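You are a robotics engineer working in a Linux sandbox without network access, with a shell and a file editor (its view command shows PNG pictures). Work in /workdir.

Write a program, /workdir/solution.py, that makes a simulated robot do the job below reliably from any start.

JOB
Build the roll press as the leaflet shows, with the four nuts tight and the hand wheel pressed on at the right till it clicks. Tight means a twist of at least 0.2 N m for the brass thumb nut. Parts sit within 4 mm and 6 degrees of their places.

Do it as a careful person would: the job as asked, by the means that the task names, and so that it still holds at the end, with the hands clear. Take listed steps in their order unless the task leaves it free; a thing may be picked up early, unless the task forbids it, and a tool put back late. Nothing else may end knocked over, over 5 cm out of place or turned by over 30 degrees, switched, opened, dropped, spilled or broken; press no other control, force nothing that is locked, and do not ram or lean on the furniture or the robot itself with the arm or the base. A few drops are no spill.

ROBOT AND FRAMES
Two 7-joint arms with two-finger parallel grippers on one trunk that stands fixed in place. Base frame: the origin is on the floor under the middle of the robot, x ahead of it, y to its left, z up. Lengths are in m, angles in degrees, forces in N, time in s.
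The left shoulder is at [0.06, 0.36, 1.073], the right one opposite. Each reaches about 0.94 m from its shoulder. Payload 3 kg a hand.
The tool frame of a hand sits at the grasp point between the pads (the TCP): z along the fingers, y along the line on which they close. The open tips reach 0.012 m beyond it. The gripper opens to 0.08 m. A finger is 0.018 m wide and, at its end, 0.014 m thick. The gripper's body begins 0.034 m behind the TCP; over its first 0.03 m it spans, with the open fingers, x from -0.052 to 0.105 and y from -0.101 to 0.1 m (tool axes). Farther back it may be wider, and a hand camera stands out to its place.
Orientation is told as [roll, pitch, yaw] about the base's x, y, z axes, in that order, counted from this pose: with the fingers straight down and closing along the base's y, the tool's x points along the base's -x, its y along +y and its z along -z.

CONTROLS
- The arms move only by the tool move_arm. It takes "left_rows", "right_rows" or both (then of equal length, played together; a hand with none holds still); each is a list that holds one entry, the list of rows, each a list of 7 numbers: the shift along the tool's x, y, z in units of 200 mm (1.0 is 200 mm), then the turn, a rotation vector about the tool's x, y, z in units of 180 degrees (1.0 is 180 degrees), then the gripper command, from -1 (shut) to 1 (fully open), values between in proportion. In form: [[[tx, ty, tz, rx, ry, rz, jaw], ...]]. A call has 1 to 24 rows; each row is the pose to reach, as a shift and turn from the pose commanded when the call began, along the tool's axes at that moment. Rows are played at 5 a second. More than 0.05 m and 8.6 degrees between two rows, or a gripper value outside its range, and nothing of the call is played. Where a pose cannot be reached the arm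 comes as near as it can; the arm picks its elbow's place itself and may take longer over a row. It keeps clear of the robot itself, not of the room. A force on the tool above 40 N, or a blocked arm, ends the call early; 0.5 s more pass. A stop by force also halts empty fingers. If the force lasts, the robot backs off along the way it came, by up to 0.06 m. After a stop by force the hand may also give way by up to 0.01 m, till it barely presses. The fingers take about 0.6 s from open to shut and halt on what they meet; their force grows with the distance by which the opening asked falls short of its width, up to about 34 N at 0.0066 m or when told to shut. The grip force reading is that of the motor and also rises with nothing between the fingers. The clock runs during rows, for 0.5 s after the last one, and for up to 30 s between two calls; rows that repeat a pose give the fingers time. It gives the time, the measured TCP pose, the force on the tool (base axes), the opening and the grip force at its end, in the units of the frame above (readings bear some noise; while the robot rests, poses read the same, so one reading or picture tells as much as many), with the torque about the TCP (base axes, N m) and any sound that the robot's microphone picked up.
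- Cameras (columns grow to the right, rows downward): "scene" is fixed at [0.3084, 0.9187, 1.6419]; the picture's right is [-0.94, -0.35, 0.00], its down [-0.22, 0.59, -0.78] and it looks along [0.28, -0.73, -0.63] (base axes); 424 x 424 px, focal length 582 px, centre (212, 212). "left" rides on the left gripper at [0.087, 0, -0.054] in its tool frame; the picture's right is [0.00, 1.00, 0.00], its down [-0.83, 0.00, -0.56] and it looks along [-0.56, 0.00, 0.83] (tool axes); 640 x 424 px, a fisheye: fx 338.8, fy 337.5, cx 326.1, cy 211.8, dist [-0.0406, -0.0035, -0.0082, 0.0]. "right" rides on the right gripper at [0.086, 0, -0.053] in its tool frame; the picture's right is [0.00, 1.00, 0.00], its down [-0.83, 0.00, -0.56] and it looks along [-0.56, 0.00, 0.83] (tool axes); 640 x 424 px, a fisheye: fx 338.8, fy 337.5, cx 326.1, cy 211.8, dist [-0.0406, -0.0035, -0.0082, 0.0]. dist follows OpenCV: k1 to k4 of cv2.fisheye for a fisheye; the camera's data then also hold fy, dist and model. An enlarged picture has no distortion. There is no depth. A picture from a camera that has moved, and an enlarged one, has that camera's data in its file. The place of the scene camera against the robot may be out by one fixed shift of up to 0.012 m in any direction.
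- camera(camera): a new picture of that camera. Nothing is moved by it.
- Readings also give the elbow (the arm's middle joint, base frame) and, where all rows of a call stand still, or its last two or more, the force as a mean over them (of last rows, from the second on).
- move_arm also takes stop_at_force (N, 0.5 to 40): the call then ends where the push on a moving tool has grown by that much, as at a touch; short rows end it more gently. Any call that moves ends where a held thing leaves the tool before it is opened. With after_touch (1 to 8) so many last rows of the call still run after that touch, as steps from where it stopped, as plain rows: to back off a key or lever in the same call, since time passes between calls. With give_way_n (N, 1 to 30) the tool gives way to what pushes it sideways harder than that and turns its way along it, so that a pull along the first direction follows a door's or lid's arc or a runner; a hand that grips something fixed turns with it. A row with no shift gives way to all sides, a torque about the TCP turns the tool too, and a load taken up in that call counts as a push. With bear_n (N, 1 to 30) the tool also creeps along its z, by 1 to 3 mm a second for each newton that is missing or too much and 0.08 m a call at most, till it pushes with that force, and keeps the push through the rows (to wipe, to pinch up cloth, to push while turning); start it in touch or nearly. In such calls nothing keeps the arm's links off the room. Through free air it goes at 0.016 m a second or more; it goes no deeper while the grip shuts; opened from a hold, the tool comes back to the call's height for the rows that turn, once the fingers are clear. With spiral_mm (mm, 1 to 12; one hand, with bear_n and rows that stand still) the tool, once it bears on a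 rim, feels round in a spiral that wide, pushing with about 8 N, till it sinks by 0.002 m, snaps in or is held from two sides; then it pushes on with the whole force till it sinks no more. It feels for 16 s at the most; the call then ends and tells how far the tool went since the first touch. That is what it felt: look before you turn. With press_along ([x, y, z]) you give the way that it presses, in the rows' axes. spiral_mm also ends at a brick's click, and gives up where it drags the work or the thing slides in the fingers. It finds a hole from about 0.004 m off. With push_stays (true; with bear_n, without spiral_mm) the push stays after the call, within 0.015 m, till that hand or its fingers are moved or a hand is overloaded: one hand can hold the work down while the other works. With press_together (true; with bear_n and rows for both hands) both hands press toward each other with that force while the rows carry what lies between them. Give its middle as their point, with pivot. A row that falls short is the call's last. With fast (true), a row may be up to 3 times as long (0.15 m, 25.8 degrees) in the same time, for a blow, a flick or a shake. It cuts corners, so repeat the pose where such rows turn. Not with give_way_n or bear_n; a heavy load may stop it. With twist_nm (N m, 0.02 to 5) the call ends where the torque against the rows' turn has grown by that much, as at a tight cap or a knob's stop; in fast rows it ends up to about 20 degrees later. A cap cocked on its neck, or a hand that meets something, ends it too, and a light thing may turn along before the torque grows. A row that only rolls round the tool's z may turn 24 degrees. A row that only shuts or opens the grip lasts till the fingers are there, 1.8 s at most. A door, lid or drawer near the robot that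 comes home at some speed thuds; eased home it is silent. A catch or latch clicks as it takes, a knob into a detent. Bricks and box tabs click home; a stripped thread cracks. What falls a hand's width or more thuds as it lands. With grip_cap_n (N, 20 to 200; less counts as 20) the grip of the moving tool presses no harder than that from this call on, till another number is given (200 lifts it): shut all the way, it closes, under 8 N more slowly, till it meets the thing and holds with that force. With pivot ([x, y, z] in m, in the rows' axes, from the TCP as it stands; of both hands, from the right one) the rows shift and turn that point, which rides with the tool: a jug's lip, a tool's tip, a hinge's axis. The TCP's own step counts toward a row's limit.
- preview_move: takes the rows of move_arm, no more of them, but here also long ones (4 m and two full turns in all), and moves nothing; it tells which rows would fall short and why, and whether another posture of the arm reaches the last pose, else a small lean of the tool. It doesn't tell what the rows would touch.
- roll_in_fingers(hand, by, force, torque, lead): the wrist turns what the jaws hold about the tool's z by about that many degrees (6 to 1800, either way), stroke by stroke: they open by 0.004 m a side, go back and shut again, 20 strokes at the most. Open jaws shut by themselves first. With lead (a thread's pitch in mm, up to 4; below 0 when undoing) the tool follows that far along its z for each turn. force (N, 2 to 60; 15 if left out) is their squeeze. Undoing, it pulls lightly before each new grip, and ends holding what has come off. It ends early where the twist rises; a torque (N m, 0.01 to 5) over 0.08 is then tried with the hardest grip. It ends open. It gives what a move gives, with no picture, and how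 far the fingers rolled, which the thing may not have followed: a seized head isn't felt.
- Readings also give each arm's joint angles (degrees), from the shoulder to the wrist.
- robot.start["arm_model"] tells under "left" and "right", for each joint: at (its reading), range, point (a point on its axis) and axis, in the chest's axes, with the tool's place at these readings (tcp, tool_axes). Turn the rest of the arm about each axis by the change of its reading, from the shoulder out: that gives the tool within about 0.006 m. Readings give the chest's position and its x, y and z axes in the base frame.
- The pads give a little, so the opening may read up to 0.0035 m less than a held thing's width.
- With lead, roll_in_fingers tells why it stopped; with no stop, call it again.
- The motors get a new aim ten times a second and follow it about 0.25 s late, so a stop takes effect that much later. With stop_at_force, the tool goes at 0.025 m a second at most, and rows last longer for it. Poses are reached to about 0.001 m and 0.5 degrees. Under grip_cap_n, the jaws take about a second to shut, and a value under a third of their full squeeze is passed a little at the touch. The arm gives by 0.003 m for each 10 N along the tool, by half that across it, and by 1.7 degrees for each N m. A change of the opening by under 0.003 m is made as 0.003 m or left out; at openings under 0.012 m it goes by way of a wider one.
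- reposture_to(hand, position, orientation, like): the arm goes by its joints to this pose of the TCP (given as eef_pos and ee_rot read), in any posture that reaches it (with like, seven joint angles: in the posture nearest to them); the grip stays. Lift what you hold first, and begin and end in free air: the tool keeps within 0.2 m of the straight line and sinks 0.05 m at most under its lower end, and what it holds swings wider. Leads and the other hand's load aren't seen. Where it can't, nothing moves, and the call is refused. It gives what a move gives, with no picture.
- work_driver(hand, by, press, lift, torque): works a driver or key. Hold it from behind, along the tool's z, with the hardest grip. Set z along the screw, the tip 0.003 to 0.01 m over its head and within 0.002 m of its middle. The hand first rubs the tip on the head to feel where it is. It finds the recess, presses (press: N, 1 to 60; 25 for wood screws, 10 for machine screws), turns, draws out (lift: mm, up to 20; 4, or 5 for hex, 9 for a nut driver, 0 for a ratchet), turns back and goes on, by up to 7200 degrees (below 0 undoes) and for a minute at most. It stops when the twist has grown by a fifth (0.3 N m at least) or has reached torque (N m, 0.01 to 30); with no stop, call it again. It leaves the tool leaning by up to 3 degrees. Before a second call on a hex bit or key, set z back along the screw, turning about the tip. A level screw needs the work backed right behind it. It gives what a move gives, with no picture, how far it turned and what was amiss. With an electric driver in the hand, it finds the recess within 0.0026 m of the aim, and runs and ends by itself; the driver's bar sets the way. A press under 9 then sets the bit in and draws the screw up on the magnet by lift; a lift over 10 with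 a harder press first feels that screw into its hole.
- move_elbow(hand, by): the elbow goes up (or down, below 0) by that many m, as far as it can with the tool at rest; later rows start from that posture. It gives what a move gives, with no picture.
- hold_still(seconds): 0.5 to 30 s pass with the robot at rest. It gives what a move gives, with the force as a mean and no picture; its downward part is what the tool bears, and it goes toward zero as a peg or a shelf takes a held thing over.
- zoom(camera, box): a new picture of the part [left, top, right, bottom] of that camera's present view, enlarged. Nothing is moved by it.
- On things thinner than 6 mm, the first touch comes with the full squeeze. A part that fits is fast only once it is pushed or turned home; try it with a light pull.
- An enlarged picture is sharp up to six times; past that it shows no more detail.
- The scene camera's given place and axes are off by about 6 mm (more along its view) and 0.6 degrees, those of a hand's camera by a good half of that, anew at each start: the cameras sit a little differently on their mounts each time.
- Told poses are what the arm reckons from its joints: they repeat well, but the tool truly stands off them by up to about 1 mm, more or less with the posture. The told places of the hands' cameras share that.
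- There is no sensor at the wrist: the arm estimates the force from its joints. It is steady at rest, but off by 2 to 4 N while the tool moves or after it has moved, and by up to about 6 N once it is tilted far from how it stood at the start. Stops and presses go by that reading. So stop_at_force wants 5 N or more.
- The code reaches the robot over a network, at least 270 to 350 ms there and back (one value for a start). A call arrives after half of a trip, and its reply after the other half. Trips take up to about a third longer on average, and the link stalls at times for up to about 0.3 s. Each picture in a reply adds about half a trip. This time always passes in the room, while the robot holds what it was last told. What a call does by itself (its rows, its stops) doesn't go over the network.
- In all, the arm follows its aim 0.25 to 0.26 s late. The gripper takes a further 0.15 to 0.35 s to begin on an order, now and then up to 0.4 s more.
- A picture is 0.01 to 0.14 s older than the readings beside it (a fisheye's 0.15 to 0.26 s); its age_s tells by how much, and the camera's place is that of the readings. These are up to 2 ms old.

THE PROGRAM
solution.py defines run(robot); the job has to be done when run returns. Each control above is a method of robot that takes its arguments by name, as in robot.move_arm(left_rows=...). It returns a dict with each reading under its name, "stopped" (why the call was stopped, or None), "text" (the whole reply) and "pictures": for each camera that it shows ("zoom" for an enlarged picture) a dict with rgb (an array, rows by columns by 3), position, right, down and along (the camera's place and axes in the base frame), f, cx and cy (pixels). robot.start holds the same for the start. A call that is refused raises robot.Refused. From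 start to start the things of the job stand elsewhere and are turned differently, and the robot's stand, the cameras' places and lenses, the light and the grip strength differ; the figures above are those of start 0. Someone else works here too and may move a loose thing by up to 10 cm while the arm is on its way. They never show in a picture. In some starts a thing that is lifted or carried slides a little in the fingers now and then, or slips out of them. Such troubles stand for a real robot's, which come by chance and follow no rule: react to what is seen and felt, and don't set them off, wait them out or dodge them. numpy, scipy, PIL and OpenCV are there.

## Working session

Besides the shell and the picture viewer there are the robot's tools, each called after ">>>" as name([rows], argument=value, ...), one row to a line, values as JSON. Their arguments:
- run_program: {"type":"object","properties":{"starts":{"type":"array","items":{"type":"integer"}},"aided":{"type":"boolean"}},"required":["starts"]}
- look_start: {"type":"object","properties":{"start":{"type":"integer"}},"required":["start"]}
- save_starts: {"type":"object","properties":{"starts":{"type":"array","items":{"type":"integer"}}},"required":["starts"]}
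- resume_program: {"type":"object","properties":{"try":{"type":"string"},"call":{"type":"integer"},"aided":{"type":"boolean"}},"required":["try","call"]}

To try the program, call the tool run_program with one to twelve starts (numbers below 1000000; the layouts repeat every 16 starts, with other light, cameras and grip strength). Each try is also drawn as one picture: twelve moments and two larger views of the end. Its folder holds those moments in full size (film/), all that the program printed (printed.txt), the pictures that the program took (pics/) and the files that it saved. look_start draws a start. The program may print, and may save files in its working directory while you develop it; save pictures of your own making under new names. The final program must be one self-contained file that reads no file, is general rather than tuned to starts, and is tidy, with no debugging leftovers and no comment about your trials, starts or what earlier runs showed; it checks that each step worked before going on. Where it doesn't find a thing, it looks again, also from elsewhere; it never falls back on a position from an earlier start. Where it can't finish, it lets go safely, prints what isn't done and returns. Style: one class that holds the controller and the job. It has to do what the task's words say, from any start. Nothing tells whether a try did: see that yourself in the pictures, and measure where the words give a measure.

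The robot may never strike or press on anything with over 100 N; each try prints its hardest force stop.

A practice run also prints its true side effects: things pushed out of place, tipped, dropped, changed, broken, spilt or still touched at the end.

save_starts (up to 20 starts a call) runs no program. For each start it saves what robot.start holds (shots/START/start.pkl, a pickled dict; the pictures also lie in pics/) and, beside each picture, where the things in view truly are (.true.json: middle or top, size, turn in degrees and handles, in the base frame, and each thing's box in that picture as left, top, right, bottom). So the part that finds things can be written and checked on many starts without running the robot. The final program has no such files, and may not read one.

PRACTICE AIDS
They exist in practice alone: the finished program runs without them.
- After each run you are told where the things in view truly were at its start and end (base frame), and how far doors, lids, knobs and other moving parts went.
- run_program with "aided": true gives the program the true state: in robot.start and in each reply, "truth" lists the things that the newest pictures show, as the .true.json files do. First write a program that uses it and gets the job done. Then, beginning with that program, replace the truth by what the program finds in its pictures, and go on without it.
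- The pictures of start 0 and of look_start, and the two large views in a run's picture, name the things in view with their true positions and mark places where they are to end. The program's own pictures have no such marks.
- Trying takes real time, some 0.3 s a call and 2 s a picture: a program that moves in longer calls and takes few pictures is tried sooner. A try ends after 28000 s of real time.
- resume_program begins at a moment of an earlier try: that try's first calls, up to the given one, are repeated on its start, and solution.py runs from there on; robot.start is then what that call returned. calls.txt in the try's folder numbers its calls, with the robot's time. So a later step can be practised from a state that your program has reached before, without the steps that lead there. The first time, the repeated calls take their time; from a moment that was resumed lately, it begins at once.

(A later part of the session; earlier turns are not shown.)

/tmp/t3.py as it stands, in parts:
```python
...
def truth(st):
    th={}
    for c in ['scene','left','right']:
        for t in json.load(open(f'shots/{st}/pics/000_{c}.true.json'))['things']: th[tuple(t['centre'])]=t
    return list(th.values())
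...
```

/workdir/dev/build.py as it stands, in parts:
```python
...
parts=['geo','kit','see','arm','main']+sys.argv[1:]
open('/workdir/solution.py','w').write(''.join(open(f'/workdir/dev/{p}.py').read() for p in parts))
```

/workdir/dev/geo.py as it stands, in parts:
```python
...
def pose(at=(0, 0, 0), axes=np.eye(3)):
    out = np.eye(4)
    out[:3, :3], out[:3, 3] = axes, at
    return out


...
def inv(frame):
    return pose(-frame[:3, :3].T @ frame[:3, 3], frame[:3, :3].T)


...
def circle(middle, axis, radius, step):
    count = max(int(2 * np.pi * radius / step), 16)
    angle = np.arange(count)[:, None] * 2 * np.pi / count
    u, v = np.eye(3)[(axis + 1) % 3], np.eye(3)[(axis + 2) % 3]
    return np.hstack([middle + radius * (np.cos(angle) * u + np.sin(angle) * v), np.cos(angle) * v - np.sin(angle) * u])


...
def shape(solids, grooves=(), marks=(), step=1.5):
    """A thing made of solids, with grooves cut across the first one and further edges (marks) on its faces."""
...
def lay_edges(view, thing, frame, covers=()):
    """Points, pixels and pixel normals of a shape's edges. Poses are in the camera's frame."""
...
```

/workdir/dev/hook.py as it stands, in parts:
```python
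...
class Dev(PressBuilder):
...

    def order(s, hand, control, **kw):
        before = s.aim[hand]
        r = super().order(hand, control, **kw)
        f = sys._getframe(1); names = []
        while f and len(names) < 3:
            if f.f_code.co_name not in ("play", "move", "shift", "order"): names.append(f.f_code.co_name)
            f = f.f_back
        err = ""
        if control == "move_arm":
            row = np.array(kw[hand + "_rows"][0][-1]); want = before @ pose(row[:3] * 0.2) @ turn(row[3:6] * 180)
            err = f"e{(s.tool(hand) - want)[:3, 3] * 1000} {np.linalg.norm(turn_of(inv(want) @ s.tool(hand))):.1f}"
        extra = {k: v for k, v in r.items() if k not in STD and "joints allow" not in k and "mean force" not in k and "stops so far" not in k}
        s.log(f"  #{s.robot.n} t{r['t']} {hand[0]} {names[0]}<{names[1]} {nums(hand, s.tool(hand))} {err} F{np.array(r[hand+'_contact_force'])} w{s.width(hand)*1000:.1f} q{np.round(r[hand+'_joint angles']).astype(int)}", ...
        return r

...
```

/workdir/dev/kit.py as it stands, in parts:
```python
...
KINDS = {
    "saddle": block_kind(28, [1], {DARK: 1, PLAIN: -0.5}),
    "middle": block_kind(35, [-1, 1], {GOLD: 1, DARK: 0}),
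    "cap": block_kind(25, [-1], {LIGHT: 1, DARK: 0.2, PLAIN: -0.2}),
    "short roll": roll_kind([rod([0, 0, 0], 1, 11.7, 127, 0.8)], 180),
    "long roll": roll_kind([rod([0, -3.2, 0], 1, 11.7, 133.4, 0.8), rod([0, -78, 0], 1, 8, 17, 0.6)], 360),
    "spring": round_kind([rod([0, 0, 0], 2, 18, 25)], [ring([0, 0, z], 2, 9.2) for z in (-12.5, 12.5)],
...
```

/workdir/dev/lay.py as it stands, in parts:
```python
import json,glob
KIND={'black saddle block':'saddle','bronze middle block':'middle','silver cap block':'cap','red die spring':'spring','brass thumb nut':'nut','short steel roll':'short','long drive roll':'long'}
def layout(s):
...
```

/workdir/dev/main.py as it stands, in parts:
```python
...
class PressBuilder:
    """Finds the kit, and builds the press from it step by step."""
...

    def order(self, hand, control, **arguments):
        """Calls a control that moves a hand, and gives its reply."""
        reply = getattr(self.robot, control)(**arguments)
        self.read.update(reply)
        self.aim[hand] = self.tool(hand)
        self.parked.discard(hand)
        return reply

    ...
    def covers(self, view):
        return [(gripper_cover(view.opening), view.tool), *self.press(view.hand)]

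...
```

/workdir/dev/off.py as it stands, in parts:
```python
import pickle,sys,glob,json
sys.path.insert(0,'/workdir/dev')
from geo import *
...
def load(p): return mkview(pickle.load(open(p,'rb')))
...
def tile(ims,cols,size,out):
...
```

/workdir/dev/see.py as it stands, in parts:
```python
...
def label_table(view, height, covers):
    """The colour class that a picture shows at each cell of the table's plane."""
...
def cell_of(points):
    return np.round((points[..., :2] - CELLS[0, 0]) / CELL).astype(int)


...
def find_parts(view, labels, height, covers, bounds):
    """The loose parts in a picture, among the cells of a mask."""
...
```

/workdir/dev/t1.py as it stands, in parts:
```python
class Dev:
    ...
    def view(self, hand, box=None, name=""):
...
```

```bash
cd /workdir/runs; for s in 0 1 2 3 5 7 8 11; do echo "== $s"; grep -E "^cal" 007_start$s/log.txt; tail -2 007_start$s/log.txt | cut -c1-200; done; cut -c1-260 007_start0/log.txt | head -90
```

```text
== 0
cal right guess [777. -88. 790.] base [ 780.03 -101.22  780.69] -0.14 fix [ 2.45  0.19 -7.93] [-0.16 -0.18 -0.16]
cal left guess [ 780.03 -101.22  780.69] base [ 780.37 -100.65  780.07] -0.06 fix [ 1.54 -1.57  2.  ] [-0.06  0.02  0.15]
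TypeError: Dev.order() got multiple values for argument 'hand'

== 1
cal right guess [777.  93. 790.] base [779.14  99.74 780.29] 0.13 fix [-2.5  -1.83 -3.06] [ 0.08  0.03 -0.11]
cal left guess [779.14  99.74 780.29] base [780.03  99.48 779.89] 0.01 fix [ 0.87 -0.03 -0.85] [-0.04 -0.11  0.33]
TypeError: Dev.order() got multiple values for argument 'hand'

== 2
cal right guess [777. -86. 790.] base [779.04 -99.29 780.7 ] 0.14 fix [ 0.18  1.11 -3.55] [ 0.16 -0.16 -0.38]
cal left guess [779.04 -99.29 780.7 ] base [ 779.52 -100.17  779.78] -0.01 fix [ 1.15 -0.32  8.15] [-0.2   0.07  0.11]
TypeError: Dev.order() got multiple values for argument 'hand'

== 3
cal right guess [783.   7. 790.] base [780.11   1.12 780.67] 0.04 fix [ 1.75 -0.58  8.58] [0.14 0.17 0.24]
cal left guess [780.11   1.12 780.67] base [779.75   0.79 780.42] 0.2 fix [-1.78 -3.18  2.  ] [-0.1  -0.16  0.03]
TypeError: Dev.order() got multiple values for argument 'hand'

== 5
cal right guess [778.   5. 790.] base [780.67   0.01 780.19] -0.36 fix [ 1.45 -0.87  0.46] [ 0.14 -0.72  0.58]
cal left guess [780.67   0.01 780.19] base [779.43   0.09 780.06] -0.09 fix [-0.37 -1.3   3.76] [0.08 0.06 0.06]
TypeError: Dev.order() got multiple values for argument 'hand'

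== 7
cal right guess [779. 199. 790.] base [779.64 200.78 780.93] 0.01 fix [ 1.19  2.27 -0.51] [-0.56  0.35  0.17]
cal left guess [779.64 200.78 780.93] base [779.5  199.72 779.42] -0.21 fix [-0.71  0.75 -5.01] [ 0.24 -0.08  0.01]
TypeError: Dev.order() got multiple values for argument 'hand'

== 8
cal right guess [776.  89. 790.] base [780.12  99.73 780.4 ] 0.28 fix [-1.64  1.42  4.97] [-0.15 -0.11 -0.62]
cal left guess [780.12  99.73 780.4 ] base [779.39 100.29 780.76] 0.1 fix [ 1.51 -2.52 -0.16] [ 0.04  0.03 -0.1 ]
TypeError: Dev.order() got multiple values for argument 'hand'

== 11
cal right guess [776. -88. 790.] base [ 780.26 -100.56  781.05] 0.19 fix [-2.59  0.85  4.45] [-0.19  0.3   0.19]
cal left guess [ 780.26 -100.56  781.05] base [779.09 -99.78 779.57] 0.23 fix [ 3.73 -1.48  6.87] [-0.33 -0.13 -0.28]
TypeError: Dev.order() got multiple values for argument 'hand'

  #1 t3.1 r travel<park 600.4 -700.4 1029.6 -20 0 0 e[ 0.4 -0.4 -0.4] 0.2 F[-0.1  1.1  0.4] w80.1 q[-20  18 -14 101   5  62 -16]  
  #2 t8.0 l travel<survey_views 740.1 500.2 1080.2 -90 20 -0 e[0.1 0.2 0.2] 0.2 F[-1.7  0.6  0.3] w80.1 q[ -3  25  -4  85 -20  69 -90]  
  #3 pic 1 survey_views
  #4 t12.2 l travel<survey_views 739.5 150.1 1080.2 -90 20 -0 e[-0.5  0.1  0.2] 0.2 F[-0.9 -0.7  0.3] w80.1 q[ 20  37   4  64 -21  88 -64]  
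  #5 pic 2 survey_views
  #6 t17.7 l travel<park 600.5 700.1 1028.9 20 -0 0 e[ 0.5  0.1 -1.1] 0.4 F[-0.7 -0.1  0.3] w80.1 q[-14  19 -20 101   7  62 -17]  
  #7 t23.2 r travel<survey_views 739.5 -440.0 1080.1 90 -20 -0 e[-0.5 -0.   0.1] 0.3 F[-0.5 -0.5 -1.1] w80.1 q[ -4  24   3  86 -22  71 -84]  
  #8 pic 3 survey_views
  #9 t27.5 r travel<survey_views 733.4 -93.4 1077.4 90 -20 0 e[ 0.31  0.06 -0.55] 0.3 F[-1.   0.1 -0.2] w80.1 q[ 21  44  10  53 -24  94 -60]  
  #10 pic 4 survey_views
  #11 t33.3 r travel<calibrate 737.2 -117.7 979.8 0 0 -0 e[ 0.2  0.3 -0.2] 0.1 F[0.9 0.1 1.5] w80.1 q[18 35  3 81 -2 64 20]  
  #12 pic 5 calibrate
  #13 t37.3 r travel<calibrate 716.7 -57.6 989.8 -55 0 -0 e[-0.3  0.4 -0.2] 0.2 F[ 0.4 -0.2 -0.1] w80.1 q[29 36 -5 79  3 65 78]  
  #14 pic 6 calibrate
  #15 t42.1 r travel<calibrate 687.1 -87.4 990.3 10 0 -25 e[0.1 0.6 0.3] 0.3 F[2.  0.7 0.8] w80.1 q[ 26  20  -3 112 -20  27  30]  
  #16 pic 7 calibrate
  #17 t47.6 r travel<calibrate 756.7 -198.1 1010.7 90 25 -10 e[-0.3 -0.1  0.7] 0.3 F[1.5 2.7 2. ] w80.1 q[-17  29  31  97  12  43 -89]  
  #18 pic 8 calibrate
  #19 t50.9 r travel<calibrate 756.7 -157.8 989.3 90 0 -0 e[-0.3  0.2 -0.7] 0.2 F[-0.6  1.   0.1] w80.1 q[  3  38  19  78 -12  66 -68]  
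  #20 pic 9 calibrate
  #21 t54.6 r travel<calibrate 706.9 -138.3 1010.2 100 -15 -30 e[-0.1 -0.3  0.2] 0.2 F[1.3 0.3 0. ] w80.1 q[ 14  19   9 108 -47  39 -44]  
  #22 pic 10 calibrate
cal right guess [777. -88. 790.] base [ 780.03 -101.22  780.69] -0.14 fix [ 2.45  0.19 -7.93] [-0.16 -0.18 -0.16]
  #23 t61.3 r travel<park 600.1 -700.5 1029.6 -20 0 0 e[ 0.1 -0.5 -0.4] 0.2 F[-0.1  1.3 -0.8] w80.1 q[-20  18 -14 101   5  62 -15]  
  #24 t67.0 l travel<calibrate 720.3 -60.1 968.5 -0 -0 -0 e[-1.31 -0.57  0.65] 0.2 F[0.1 1.2 0.8] w80.1 q[31 53  2 52 -2 75 33]  
  #25 t68.1 l travel<calibrate 720.4 -60.1 968.5 -0 -0 -0 e[-1.21 -0.57  0.65] 0.2 F[0.2 1.2 0.6] w80.1 q[31 53  2 52 -2 74 33]  
  #26 pic 11 calibrate
  #27 t72.1 l travel<calibrate 688.2 -107.5 974.9 55 -0 -0 e[-0.05  0.06 -0.27] 0.2 F[0.4 0.  0.3] w80.1 q[40 53 -6 52  4 75 90]  
  #28 pic 12 calibrate
  #29 t77.0 l travel<calibrate 689.6 -101.6 980.3 -10 0 -25 e[-0.43 -0.38 -0.39] 0.1 F[-0.8  1.2  0.9] w80.1 q[ 42  38  -5  83 -20  41  42]  
  #30 pic 13 calibrate
  #31 t82.5 l travel<calibrate 759.6 9.2 1000.7 -90 -25 -10 e[-0.43  0.42  0.01] 0.2 F[ 0.1  2.3 -0.2] w80.1 q[  0  41  32  82  -2  42 -67]  
  #32 pic 14 calibrate
  #33 t85.8 l travel<calibrate 742.1 -21.6 977.8 -90 -0 -0 e[-0.65 -0.04 -0.06] 0.2 F[-0.8  0.6  1.1] w80.1 q[ 19  54  20  52 -17  76 -55]  
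  #34 pic 15 calibrate
  #35 t89.5 l travel<calibrate 710.0 -51.2 1000.6 -100 15 -30 e[-0.03  0.02 -0.09] 0.4 F[-0.5  1.1  1.8] w80.1 q[ 31  38   9  80 -44  55 -39]  
  #36 pic 16 calibrate
cal left guess [ 780.03 -101.22  780.69] base [ 780.37 -100.65  780.07] -0.06 fix [ 1.54 -1.57  2.  ] [-0.06  0.02  0.15]
  saw[0.6s] sadd/0(789,352,8) s0.95 f0.91; nut/0(678,266,-0) s0.55 f0.83 | n 0 -> 2
  saw[1.5s] sadd/0(789,350,7) s0.82 f0.86; cap/0(750,82,14) s0.90 f0.66; shor/0(651,-7,79) s0.38 f0.40; sadd/0(580,-38,96) s0.87 f0.78; midd/0(885,109,104) s0.86 f0.84; midd/0(657,245,42) s0.92 f0.88 | n 2 -> 7
  saw[0.9s] spri/0(748,-550,-0) s0.97 f0.28; spri/0(702,-259,0) s0.94 f0.58; spri/0(628,-430,0) s0.91 f0.45; shor/0(892,-386,1) s0.68 f0.43; long/0(827,-386,-0) s0.61 f0.83; cap/2(659,-488,-109) s0.39 f0.28; nut/1(802,-435,-86) s0.62 f0.36; nut/0(688,-386,-0) 
  saw[1.4s] spri/0(701,-258,0) s0.90 f0.31; spri/0(618,-199,0) s0.98 f0.56; cap/0(752,80,14) s0.84 f0.57; cap/0(654,-14,169) s0.79 f0.65; sadd/0(581,-40,96) s0.86 f0.87; nut/0(623,-251,0) s0.79 f0.88 | n 17 -> 18
  #37 t101.2 l travel<park 600.1 699.6 1022.0 20 0 -0 e[ 0.1  -0.4   1.62] 0.2 F[0.2 1.  0.8] w80.1 q[-17  19 -17 102   6  60 -16]  
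  #38 t106.9 r travel<run 875.7 -386.8 828.5 91 0 -14 e[ 0.03 -0.41  0.21] 0.2 F[1.  0.1 1. ] w44.0 q[ -8  62  10  63 -11  43 -89]  
  #39 pic 17 run
  saw[0.7s] shor/0(892,-425,0) s0.37 f0.22 | n 18 -> 18
  #40 t110.6 r travel<run 826.8 -386.5 830.7 90 -0 -0 e[-0.3  -0.08  0.42] 0.2 F[1.1 1.5 1.4] w44.0 q[ -8  58  10  65 -10  58 -88]  
  #41 pic 18 run
  saw[0.4s] long/0(826,-386,0) s0.63 f0.71 | n 18 -> 18
  #42 t116.0 r travel<park 599.9 -700.4 1020.7 -20 -0 0 e[-0.1  -0.4   0.32] 0.1 F[2.1 1.6 1. ] w44.0 q[-20  18 -13 102   5  60 -15]  
  #43 t120.8 l travel<run 788.3 350.3 825.6 7 0 0 e[-0.69  0.02  0.22] 0.2 F[-0.2 -0.3  0.6] w35.9 q[ 4 49 -4 81  4 50  6]  
  #44 pic 19 run
  saw[0.5s] sadd/1(790,347,-172) s0.44 f0.90 | n 18 -> 18
  #45 t125.6 l travel<park 600.5 700.4 1022.2 20 -0 -0 e[0.5  0.4  1.82] 0.2 F[-1.   1.3  1.1] w35.9 q[-18  19 -16 102   6  61 -16]  
  #46 t131.5 r travel<run 641.0 -538.3 820.1 -109 47 -16 e[ 0.37  0.48 -0.06] 0.3 F[3.3 2.2 2. ] w36.1 q[-25  39  -4 104  59  65  40]  
  #47 pic 20 run
  saw[0.4s] spri/0(748,-550,0) s0.96 f0.75; spri/0(627,-430,0) s0.86 f0.70; nut/0(687,-386,0) s1.00 f0.80; nut/0(660,-489,0) s0.82 f0.85 | n 18 -> 18
  #48 t137.7 r travel<park 600.3 -700.2 1020.2 -20 0 -0 e[ 0.3  -0.2  -0.18] 0.0 F[2.  0.8 0.9] w36.1 q[-20  18 -13 102   5  60 -15]  
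  #49 t144.2 l travel<run 768.2 266.6 907.6 -114 9 -35 e[ 0.24  0.55 -0.72] 0.4 F[-1.2  1.4  1.9] w80.1 q[ 21  33 -18 109 -40   7 -66]  
  #50 t148.0 l travel<run 833.9 96.0 802.2 -166 12 -49 e[ 0.28 -0.2  -0.03] 0.1 F[-1.3  0.9  2.1] w80.1 q[ 35  63 -24  74 -62  14 -78]  
  #51 pic 21 run
  saw[0.2s] midd/0(886,109,104) s0.85 f0.77 | n 18 -> 18
  #52 t153.9 l travel<run 677.9 265.9 820.0 -120 -0 0 e[-0.52 -0.36  0.12] 0.3 F[-0.9  0.7 -0.4] w42.0 q[  -5   35   14  110  -13   37 -102]  
  #53 pic 22 run
  saw[0.4s] midd/0(658,247,42) s0.68 f0.71 | n 18 -> 18
  #54 t160.1 l travel<park 600.6 700.5 1020.2 20 -0 -0 e[ 0.6   0.5  -0.18] 0.3 F[-2.1  0.5  1.2] w42.0 q[-20  19 -14 102   5  60 -16]  
  #55 t164.8 r travel<run 701.1 -257.9 824.1 15 -0 0 e[0.43 0.21 0.72] 0.1 F[0.  1.3 0.6] w33.0 q[  6  37   3 104  -3  39  -4]  
  #56 pic 23 run
  saw[0.4s] spri/0(700,-258,0) s0.93 f0.88; spri/0(618,-200,0) s0.90 f0.70; nut/0(623,-252,0) s0.88 f0.82 | n 18 -> 18
Traceback (most recent call last):
  File "solution.py", line 1492, in run
    d.untwist("left") if d.park("left") is None else 0
    ~~~~~~~~~^^^^^^^^
  File "solution.py", line 876, in untwist
    self.order(hand, "reposture_to", hand=hand, position=at.tolist(), orientation=[0.0, 0.0, float(bearing)],
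    ~~~~~~~~~~^^^^^^^^^^^^^^^^^^^^^^^^^^^^^^^^^^^^^^^^^^^^^^^^^^^^^^^^^^^^^^^^^^^^^^^^^^^^^^^^^^^^^^^^^^^^^^^
TypeError: Dev.order() got multiple values for argument 'hand'
```

```bash
cd /workdir; sed -i 's/def order(self, hand, control, \*\*arguments)/def order(self, hand, control, \/, **arguments)/' dev/main.py; sed -i 's/def order(s, hand, control, \*\*kw)/def order(s, hand, control, \/, **kw)/' dev/hook.py
cat > dev/ev.py <<'E'
import sys,pickle,glob,os,time
sys.path.insert(0,'/workdir/dev')
src=''.join(open(f'/workdir/dev/{p}.py').read() for p in ['geo','kit','see','arm','main'])
exec(compile(src,'sol','exec'))
np.set_printoptions(suppress=True,precision=2,linewidth=220)
from off import tile
PAL=np.array([[150,150,150],[20,20,20],[255,255,255],[30,140,200],[0,0,230],[230,80,0],[0,240,240],[120,120,0],[200,160,200],[60,0,60]],np.uint8)
def pic(path):
    d=pickle.load(open(path,'rb')); v=SimpleNamespace(**d)
    v.rgb=cv2.imdecode(v.png,1)[:,:,::-1].copy(); v.lab=cv2.cvtColor(v.rgb.astype(np.float32)/255,cv2.COLOR_RGB2Lab); v.path=path
    return v
def state(run,which=0):
    f=sorted(glob.glob(f'{run}/state_*.pkl'))[which]
    b=PressBuilder.__new__(PressBuilder); b.__dict__.update(pickle.load(open(f,'rb'))); return b
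def pics(run,pat='*'):
    out=[pic(p) for p in sorted(glob.glob(f'{run}/p[0-9]*_{pat}.pkl'))]
    return out
def draw(view,items,scale=1,crop=None,names=None,covers=()):
    im=cv2.resize(view.rgb[:,:,::-1],None,fx=scale,fy=scale,interpolation=cv2.INTER_CUBIC); allp=[]
    for k,(thing,frame) in enumerate(items):
        _,px,_=lay_edges(view,thing,inv(view.eye)@frame,covers); allp.append(px)
        for p in px: cv2.circle(im,tuple(np.round(((p+0.5)*scale-0.5)*16).astype(int)),8,(0,255,0),-1,cv2.LINE_AA,4)
        if names and len(px): cv2.putText(im,names[k],tuple((px.max(0)*scale).astype(int)),0,0.45,(255,0,255),1,cv2.LINE_AA)
    if crop:
        p=np.vstack(allp)*scale; lo=np.maximum(p.min(0)-crop,0).astype(int); hi=(p.max(0)+crop).astype(int); im=im[lo[1]:hi[1],lo[0]:hi[0]]
    return im
def labim(l): return PAL[l][::-1,::-1].copy()
KIND={'black saddle block':'saddle','bronze middle block':'middle','silver cap block':'cap','red die spring':'spring','brass thumb nut':'nut','short steel roll':'short roll','long drive roll':'long roll','black hand wheel':'wheel'}
E
cat > /tmp/a.py <<'E'
exec(open('/workdir/dev/ev.py').read())
run=sys.argv[1]; b=state(run); V=pics(run,'survey_views'); ims=[]
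print(V[0].truth[:2] if isinstance(V[0].truth,list) else V[0].truth)
for v in V:
    v.eye=v.told@b.fix[v.hand]
    l=label_table(v,b.table,b.covers(v)); P=find_parts(v,l,b.table,b.covers(v),b.bench)
    ims.append(draw(v,[(KINDS[p.name].shape,p.pose) for p in P],1.4,names=[f'{p.name[:4]}{p.rest} {p.share:.2f}' for p in P]))
tile(ims,2,896,'/workdir/v/a.png')
g=labim(b.ground); g[~b.bench[::-1,::-1]]//=2; cv2.imwrite('/workdir/v/b.png',cv2.resize(g,None,fx=1.5,fy=1.5,interpolation=0))
E
python3 /tmp/a.py runs/007_start0
```

```text
[{'name': 'black saddle block', 'centre': [0.58, -0.038, 0.754], 'size': [0.02, 0.076, 0.028], 'yaw': -174.0, 'tilt': 0, 'foot_top_z': [0.74, 0.768]}, {'name': 'black saddle block', 'centre': [0.789, 0.351, 0.754], 'size': [0.02, 0.076, 0.028], 'yaw': 97.0, 'tilt': 0, 'foot_top_z': [0.74, 0.768]}]
```

View /workdir/v/a.png

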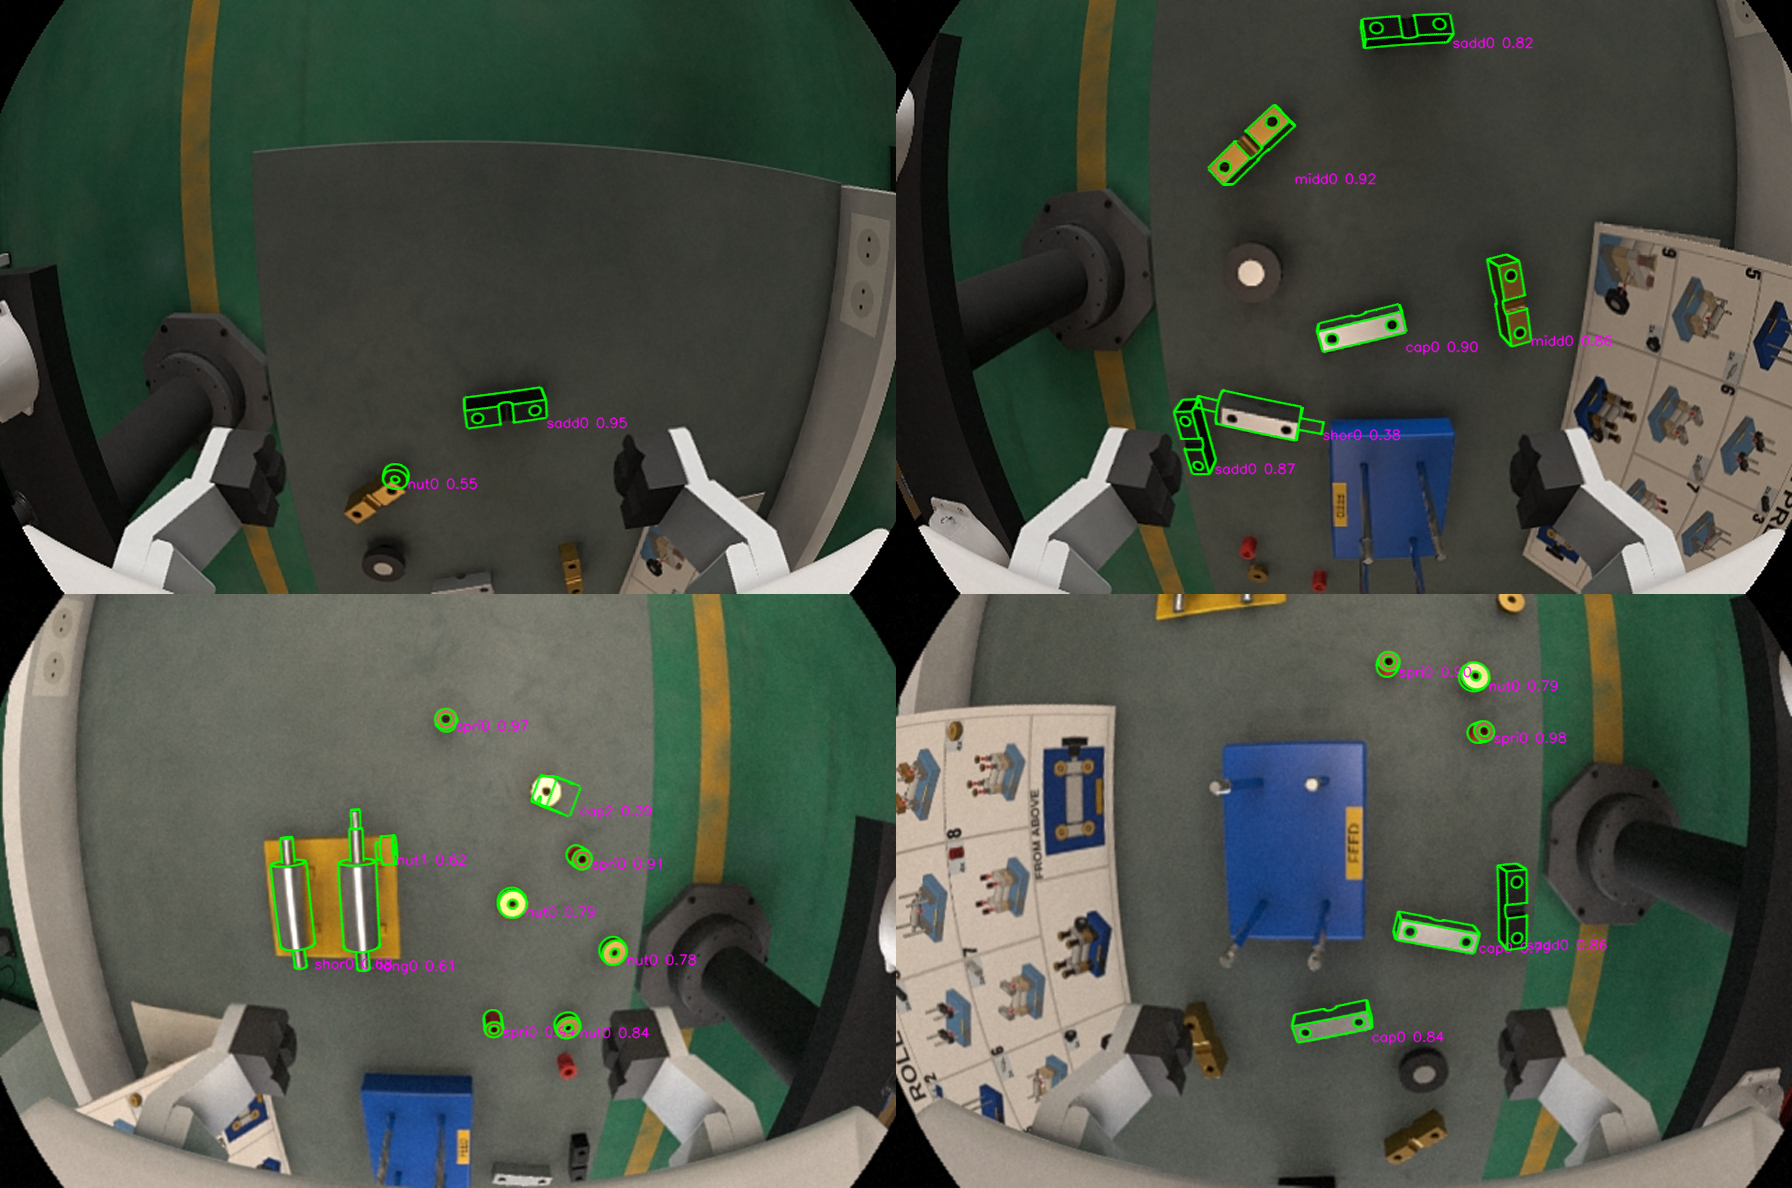

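View /workdir/v/b.png

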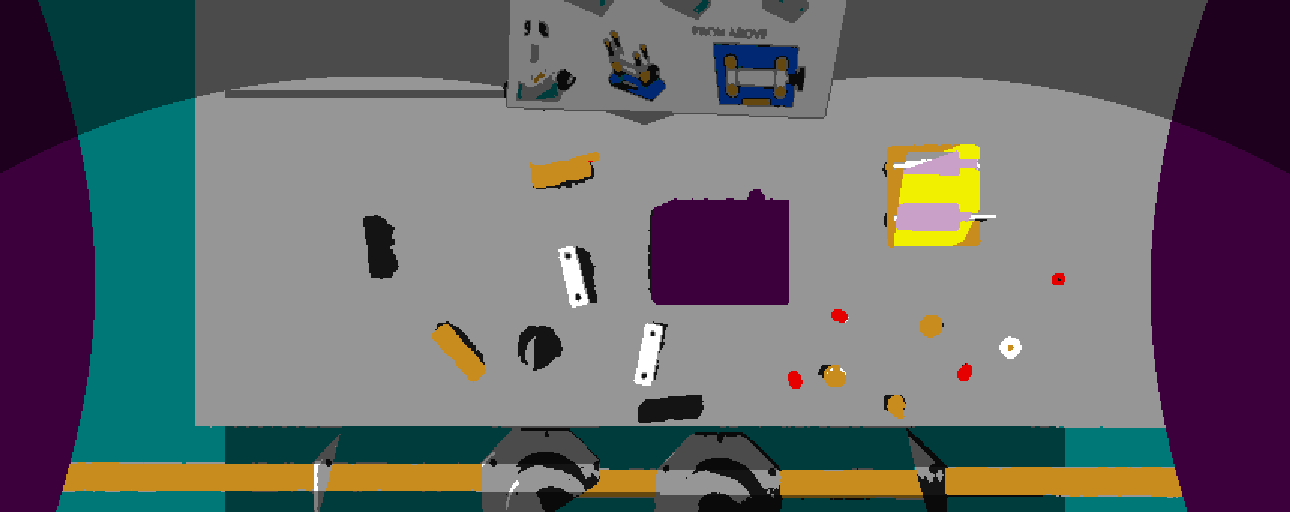

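```bash
cd /workdir; cat > /tmp/a.py <<'E'
exec(open('/workdir/dev/ev.py').read())
ims=[]
for run,ks in (('runs/007_start0',(0,1,2)),('runs/007_start3',(0,1,2,3,7)),('runs/007_start7',(0,2,3,4))):
  b=state(run); V=pics(run,'run')
  for k in ks:
    if k>=len(V): continue
    v=V[k]
    l=label_table(v,b.table,b.covers(v)); P=find_parts(v,l,b.table,b.covers(v),b.bench)
    ims.append(draw(v,[(KINDS[p.name].shape,p.pose) for p in P],1,names=[f'{p.name[:4]}{p.rest} {p.share:.2f}' for p in P]))
tile(ims,3,600,'/workdir/v/a.png')
E
python3 /tmp/a.py
```

```text
(no output)
```

View /workdir/v/a.png

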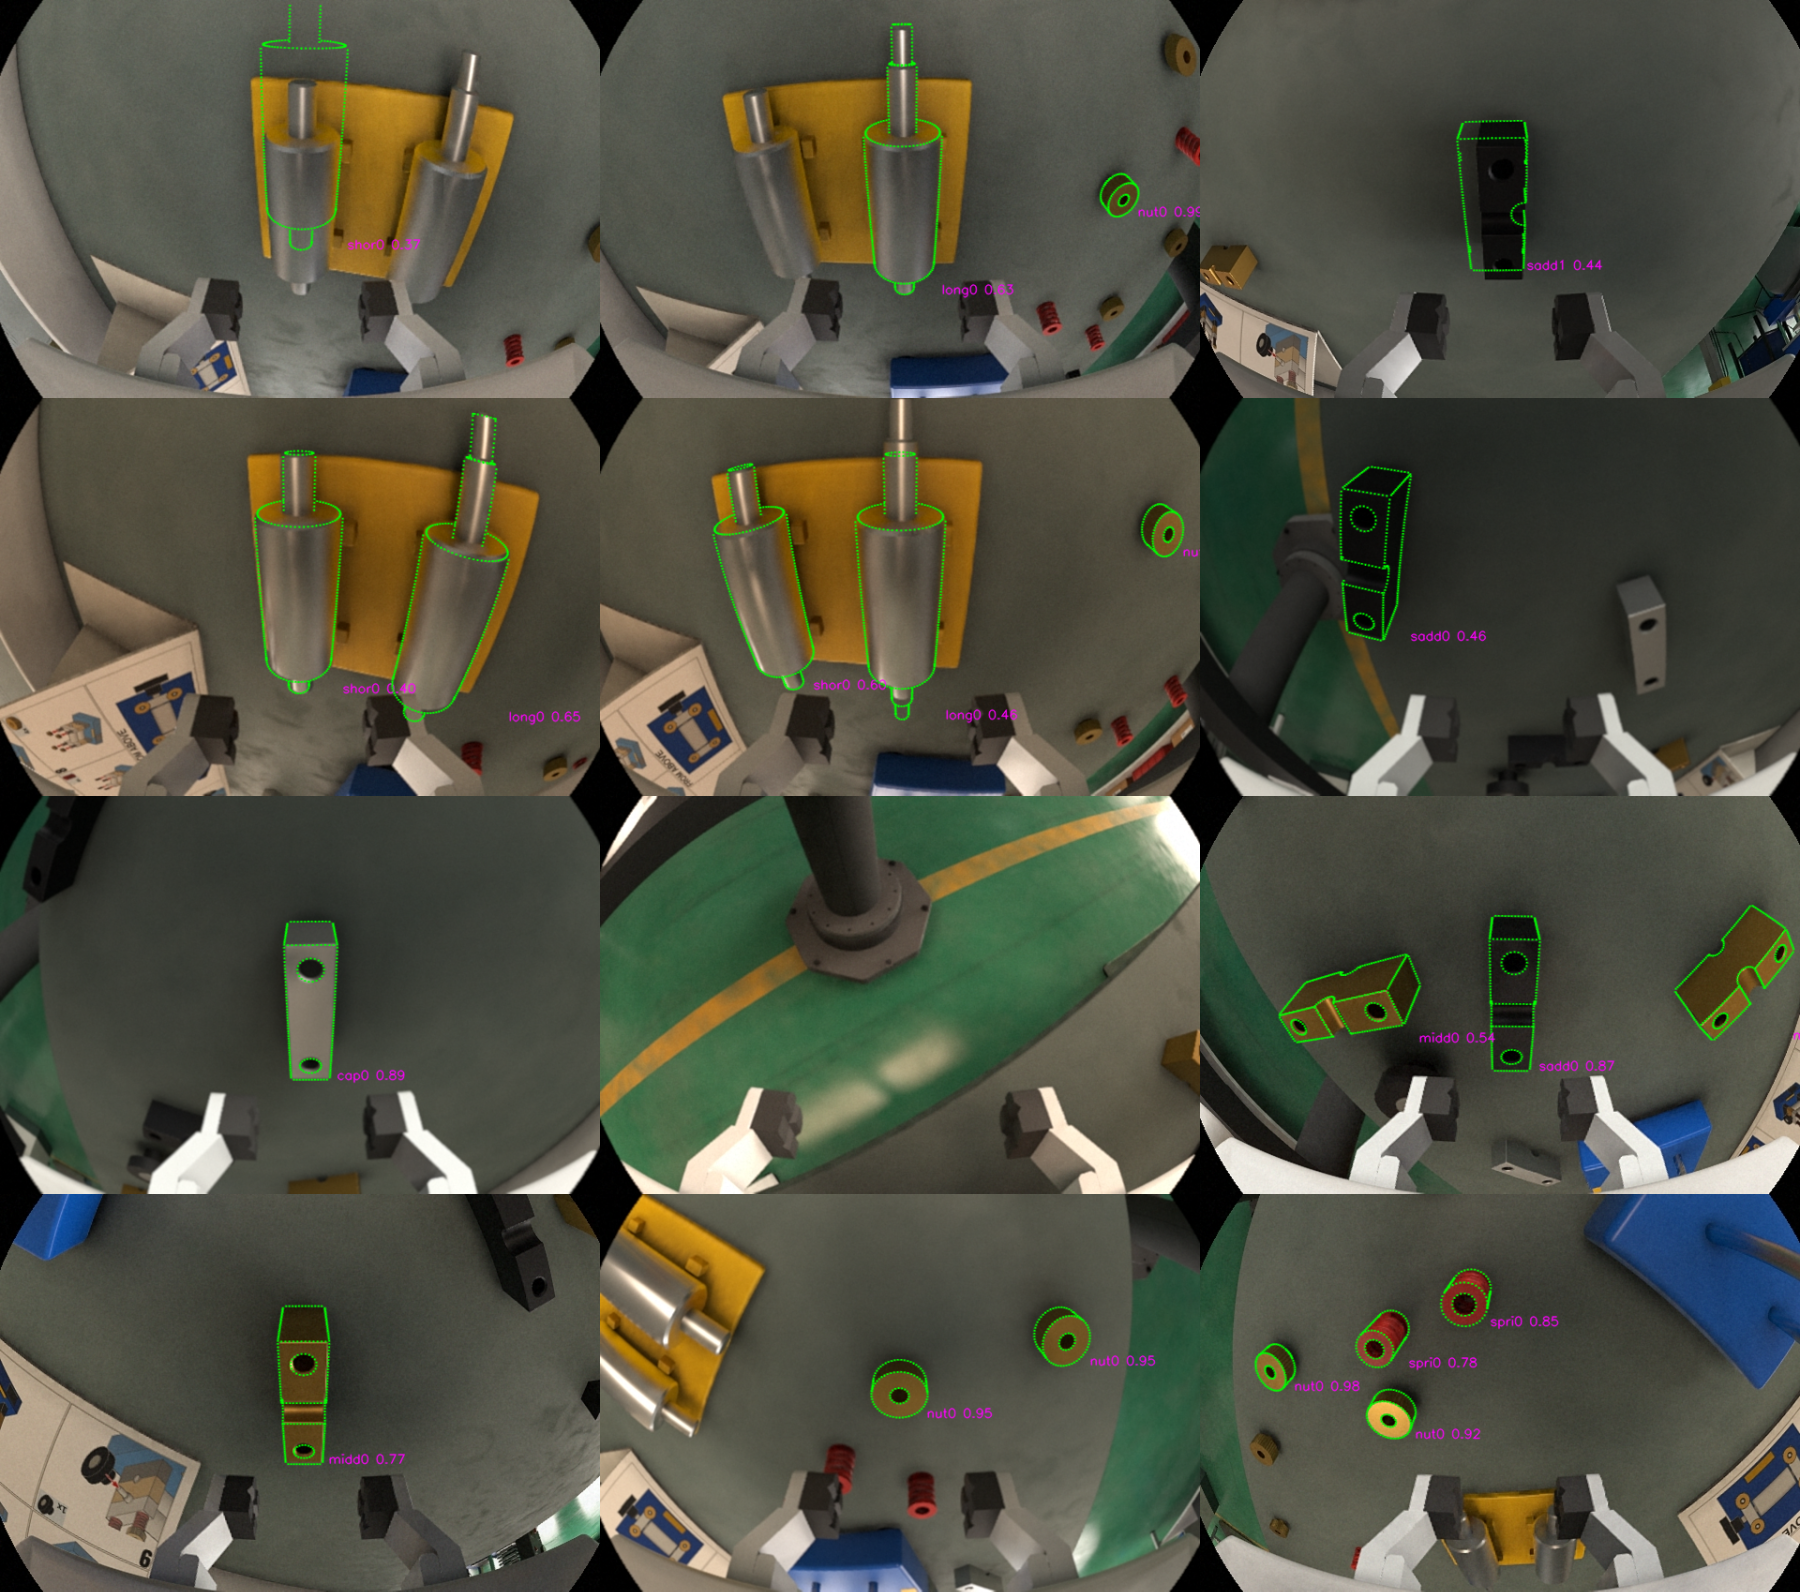

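```bash
cd /workdir; cat > /tmp/a.py <<'E'
exec(open('/workdir/dev/ev.py').read())
ims=[]
for s in (0,1,2,3,5,7,8,11):
  run=f'runs/007_start{s}'; b=state(run)
  T={}
  for v in pics(run):
    for t in v.truth or []:
        if t['name'] not in KIND or 'wheel' in t['name']: T[t['name']]=(t['centre'],t['size'],t['yaw'])
  print(s,round(b.table,4),T if s in(0,3) else T.get('black hand wheel'), len(b.wall))
  g=labim(b.ground); g[~b.bench[::-1,::-1]]//=2
  for p in b.loose:
      c=cell_of(p.pose[:3,3]); cv2.putText(g,f'{p.name[:3]}{p.rest}',(int(g.shape[1]-c[1]),int(g.shape[0]-c[0])),0,0.45,(255,0,255),1,cv2.LINE_AA)
  ims.append(g)
tile(ims,2,860,'/workdir/v/a.png')
E
python3 /tmp/a.py
```

```text
0 0.7404 {'black hand wheel': ([0.657, 0.137, 0.756], [0.052, 0.052, 0.032], -132.0)} 760
1 0.7401 None 920
2 0.7402 None 760
3 0.7405 {} 740
5 0.7401 None 780
7 0.7402 None 940
8 0.7406 None 960
11 0.7403 ([0.646, 0.032, 0.756], [0.052, 0.052, 0.032], 22.0) 780
```

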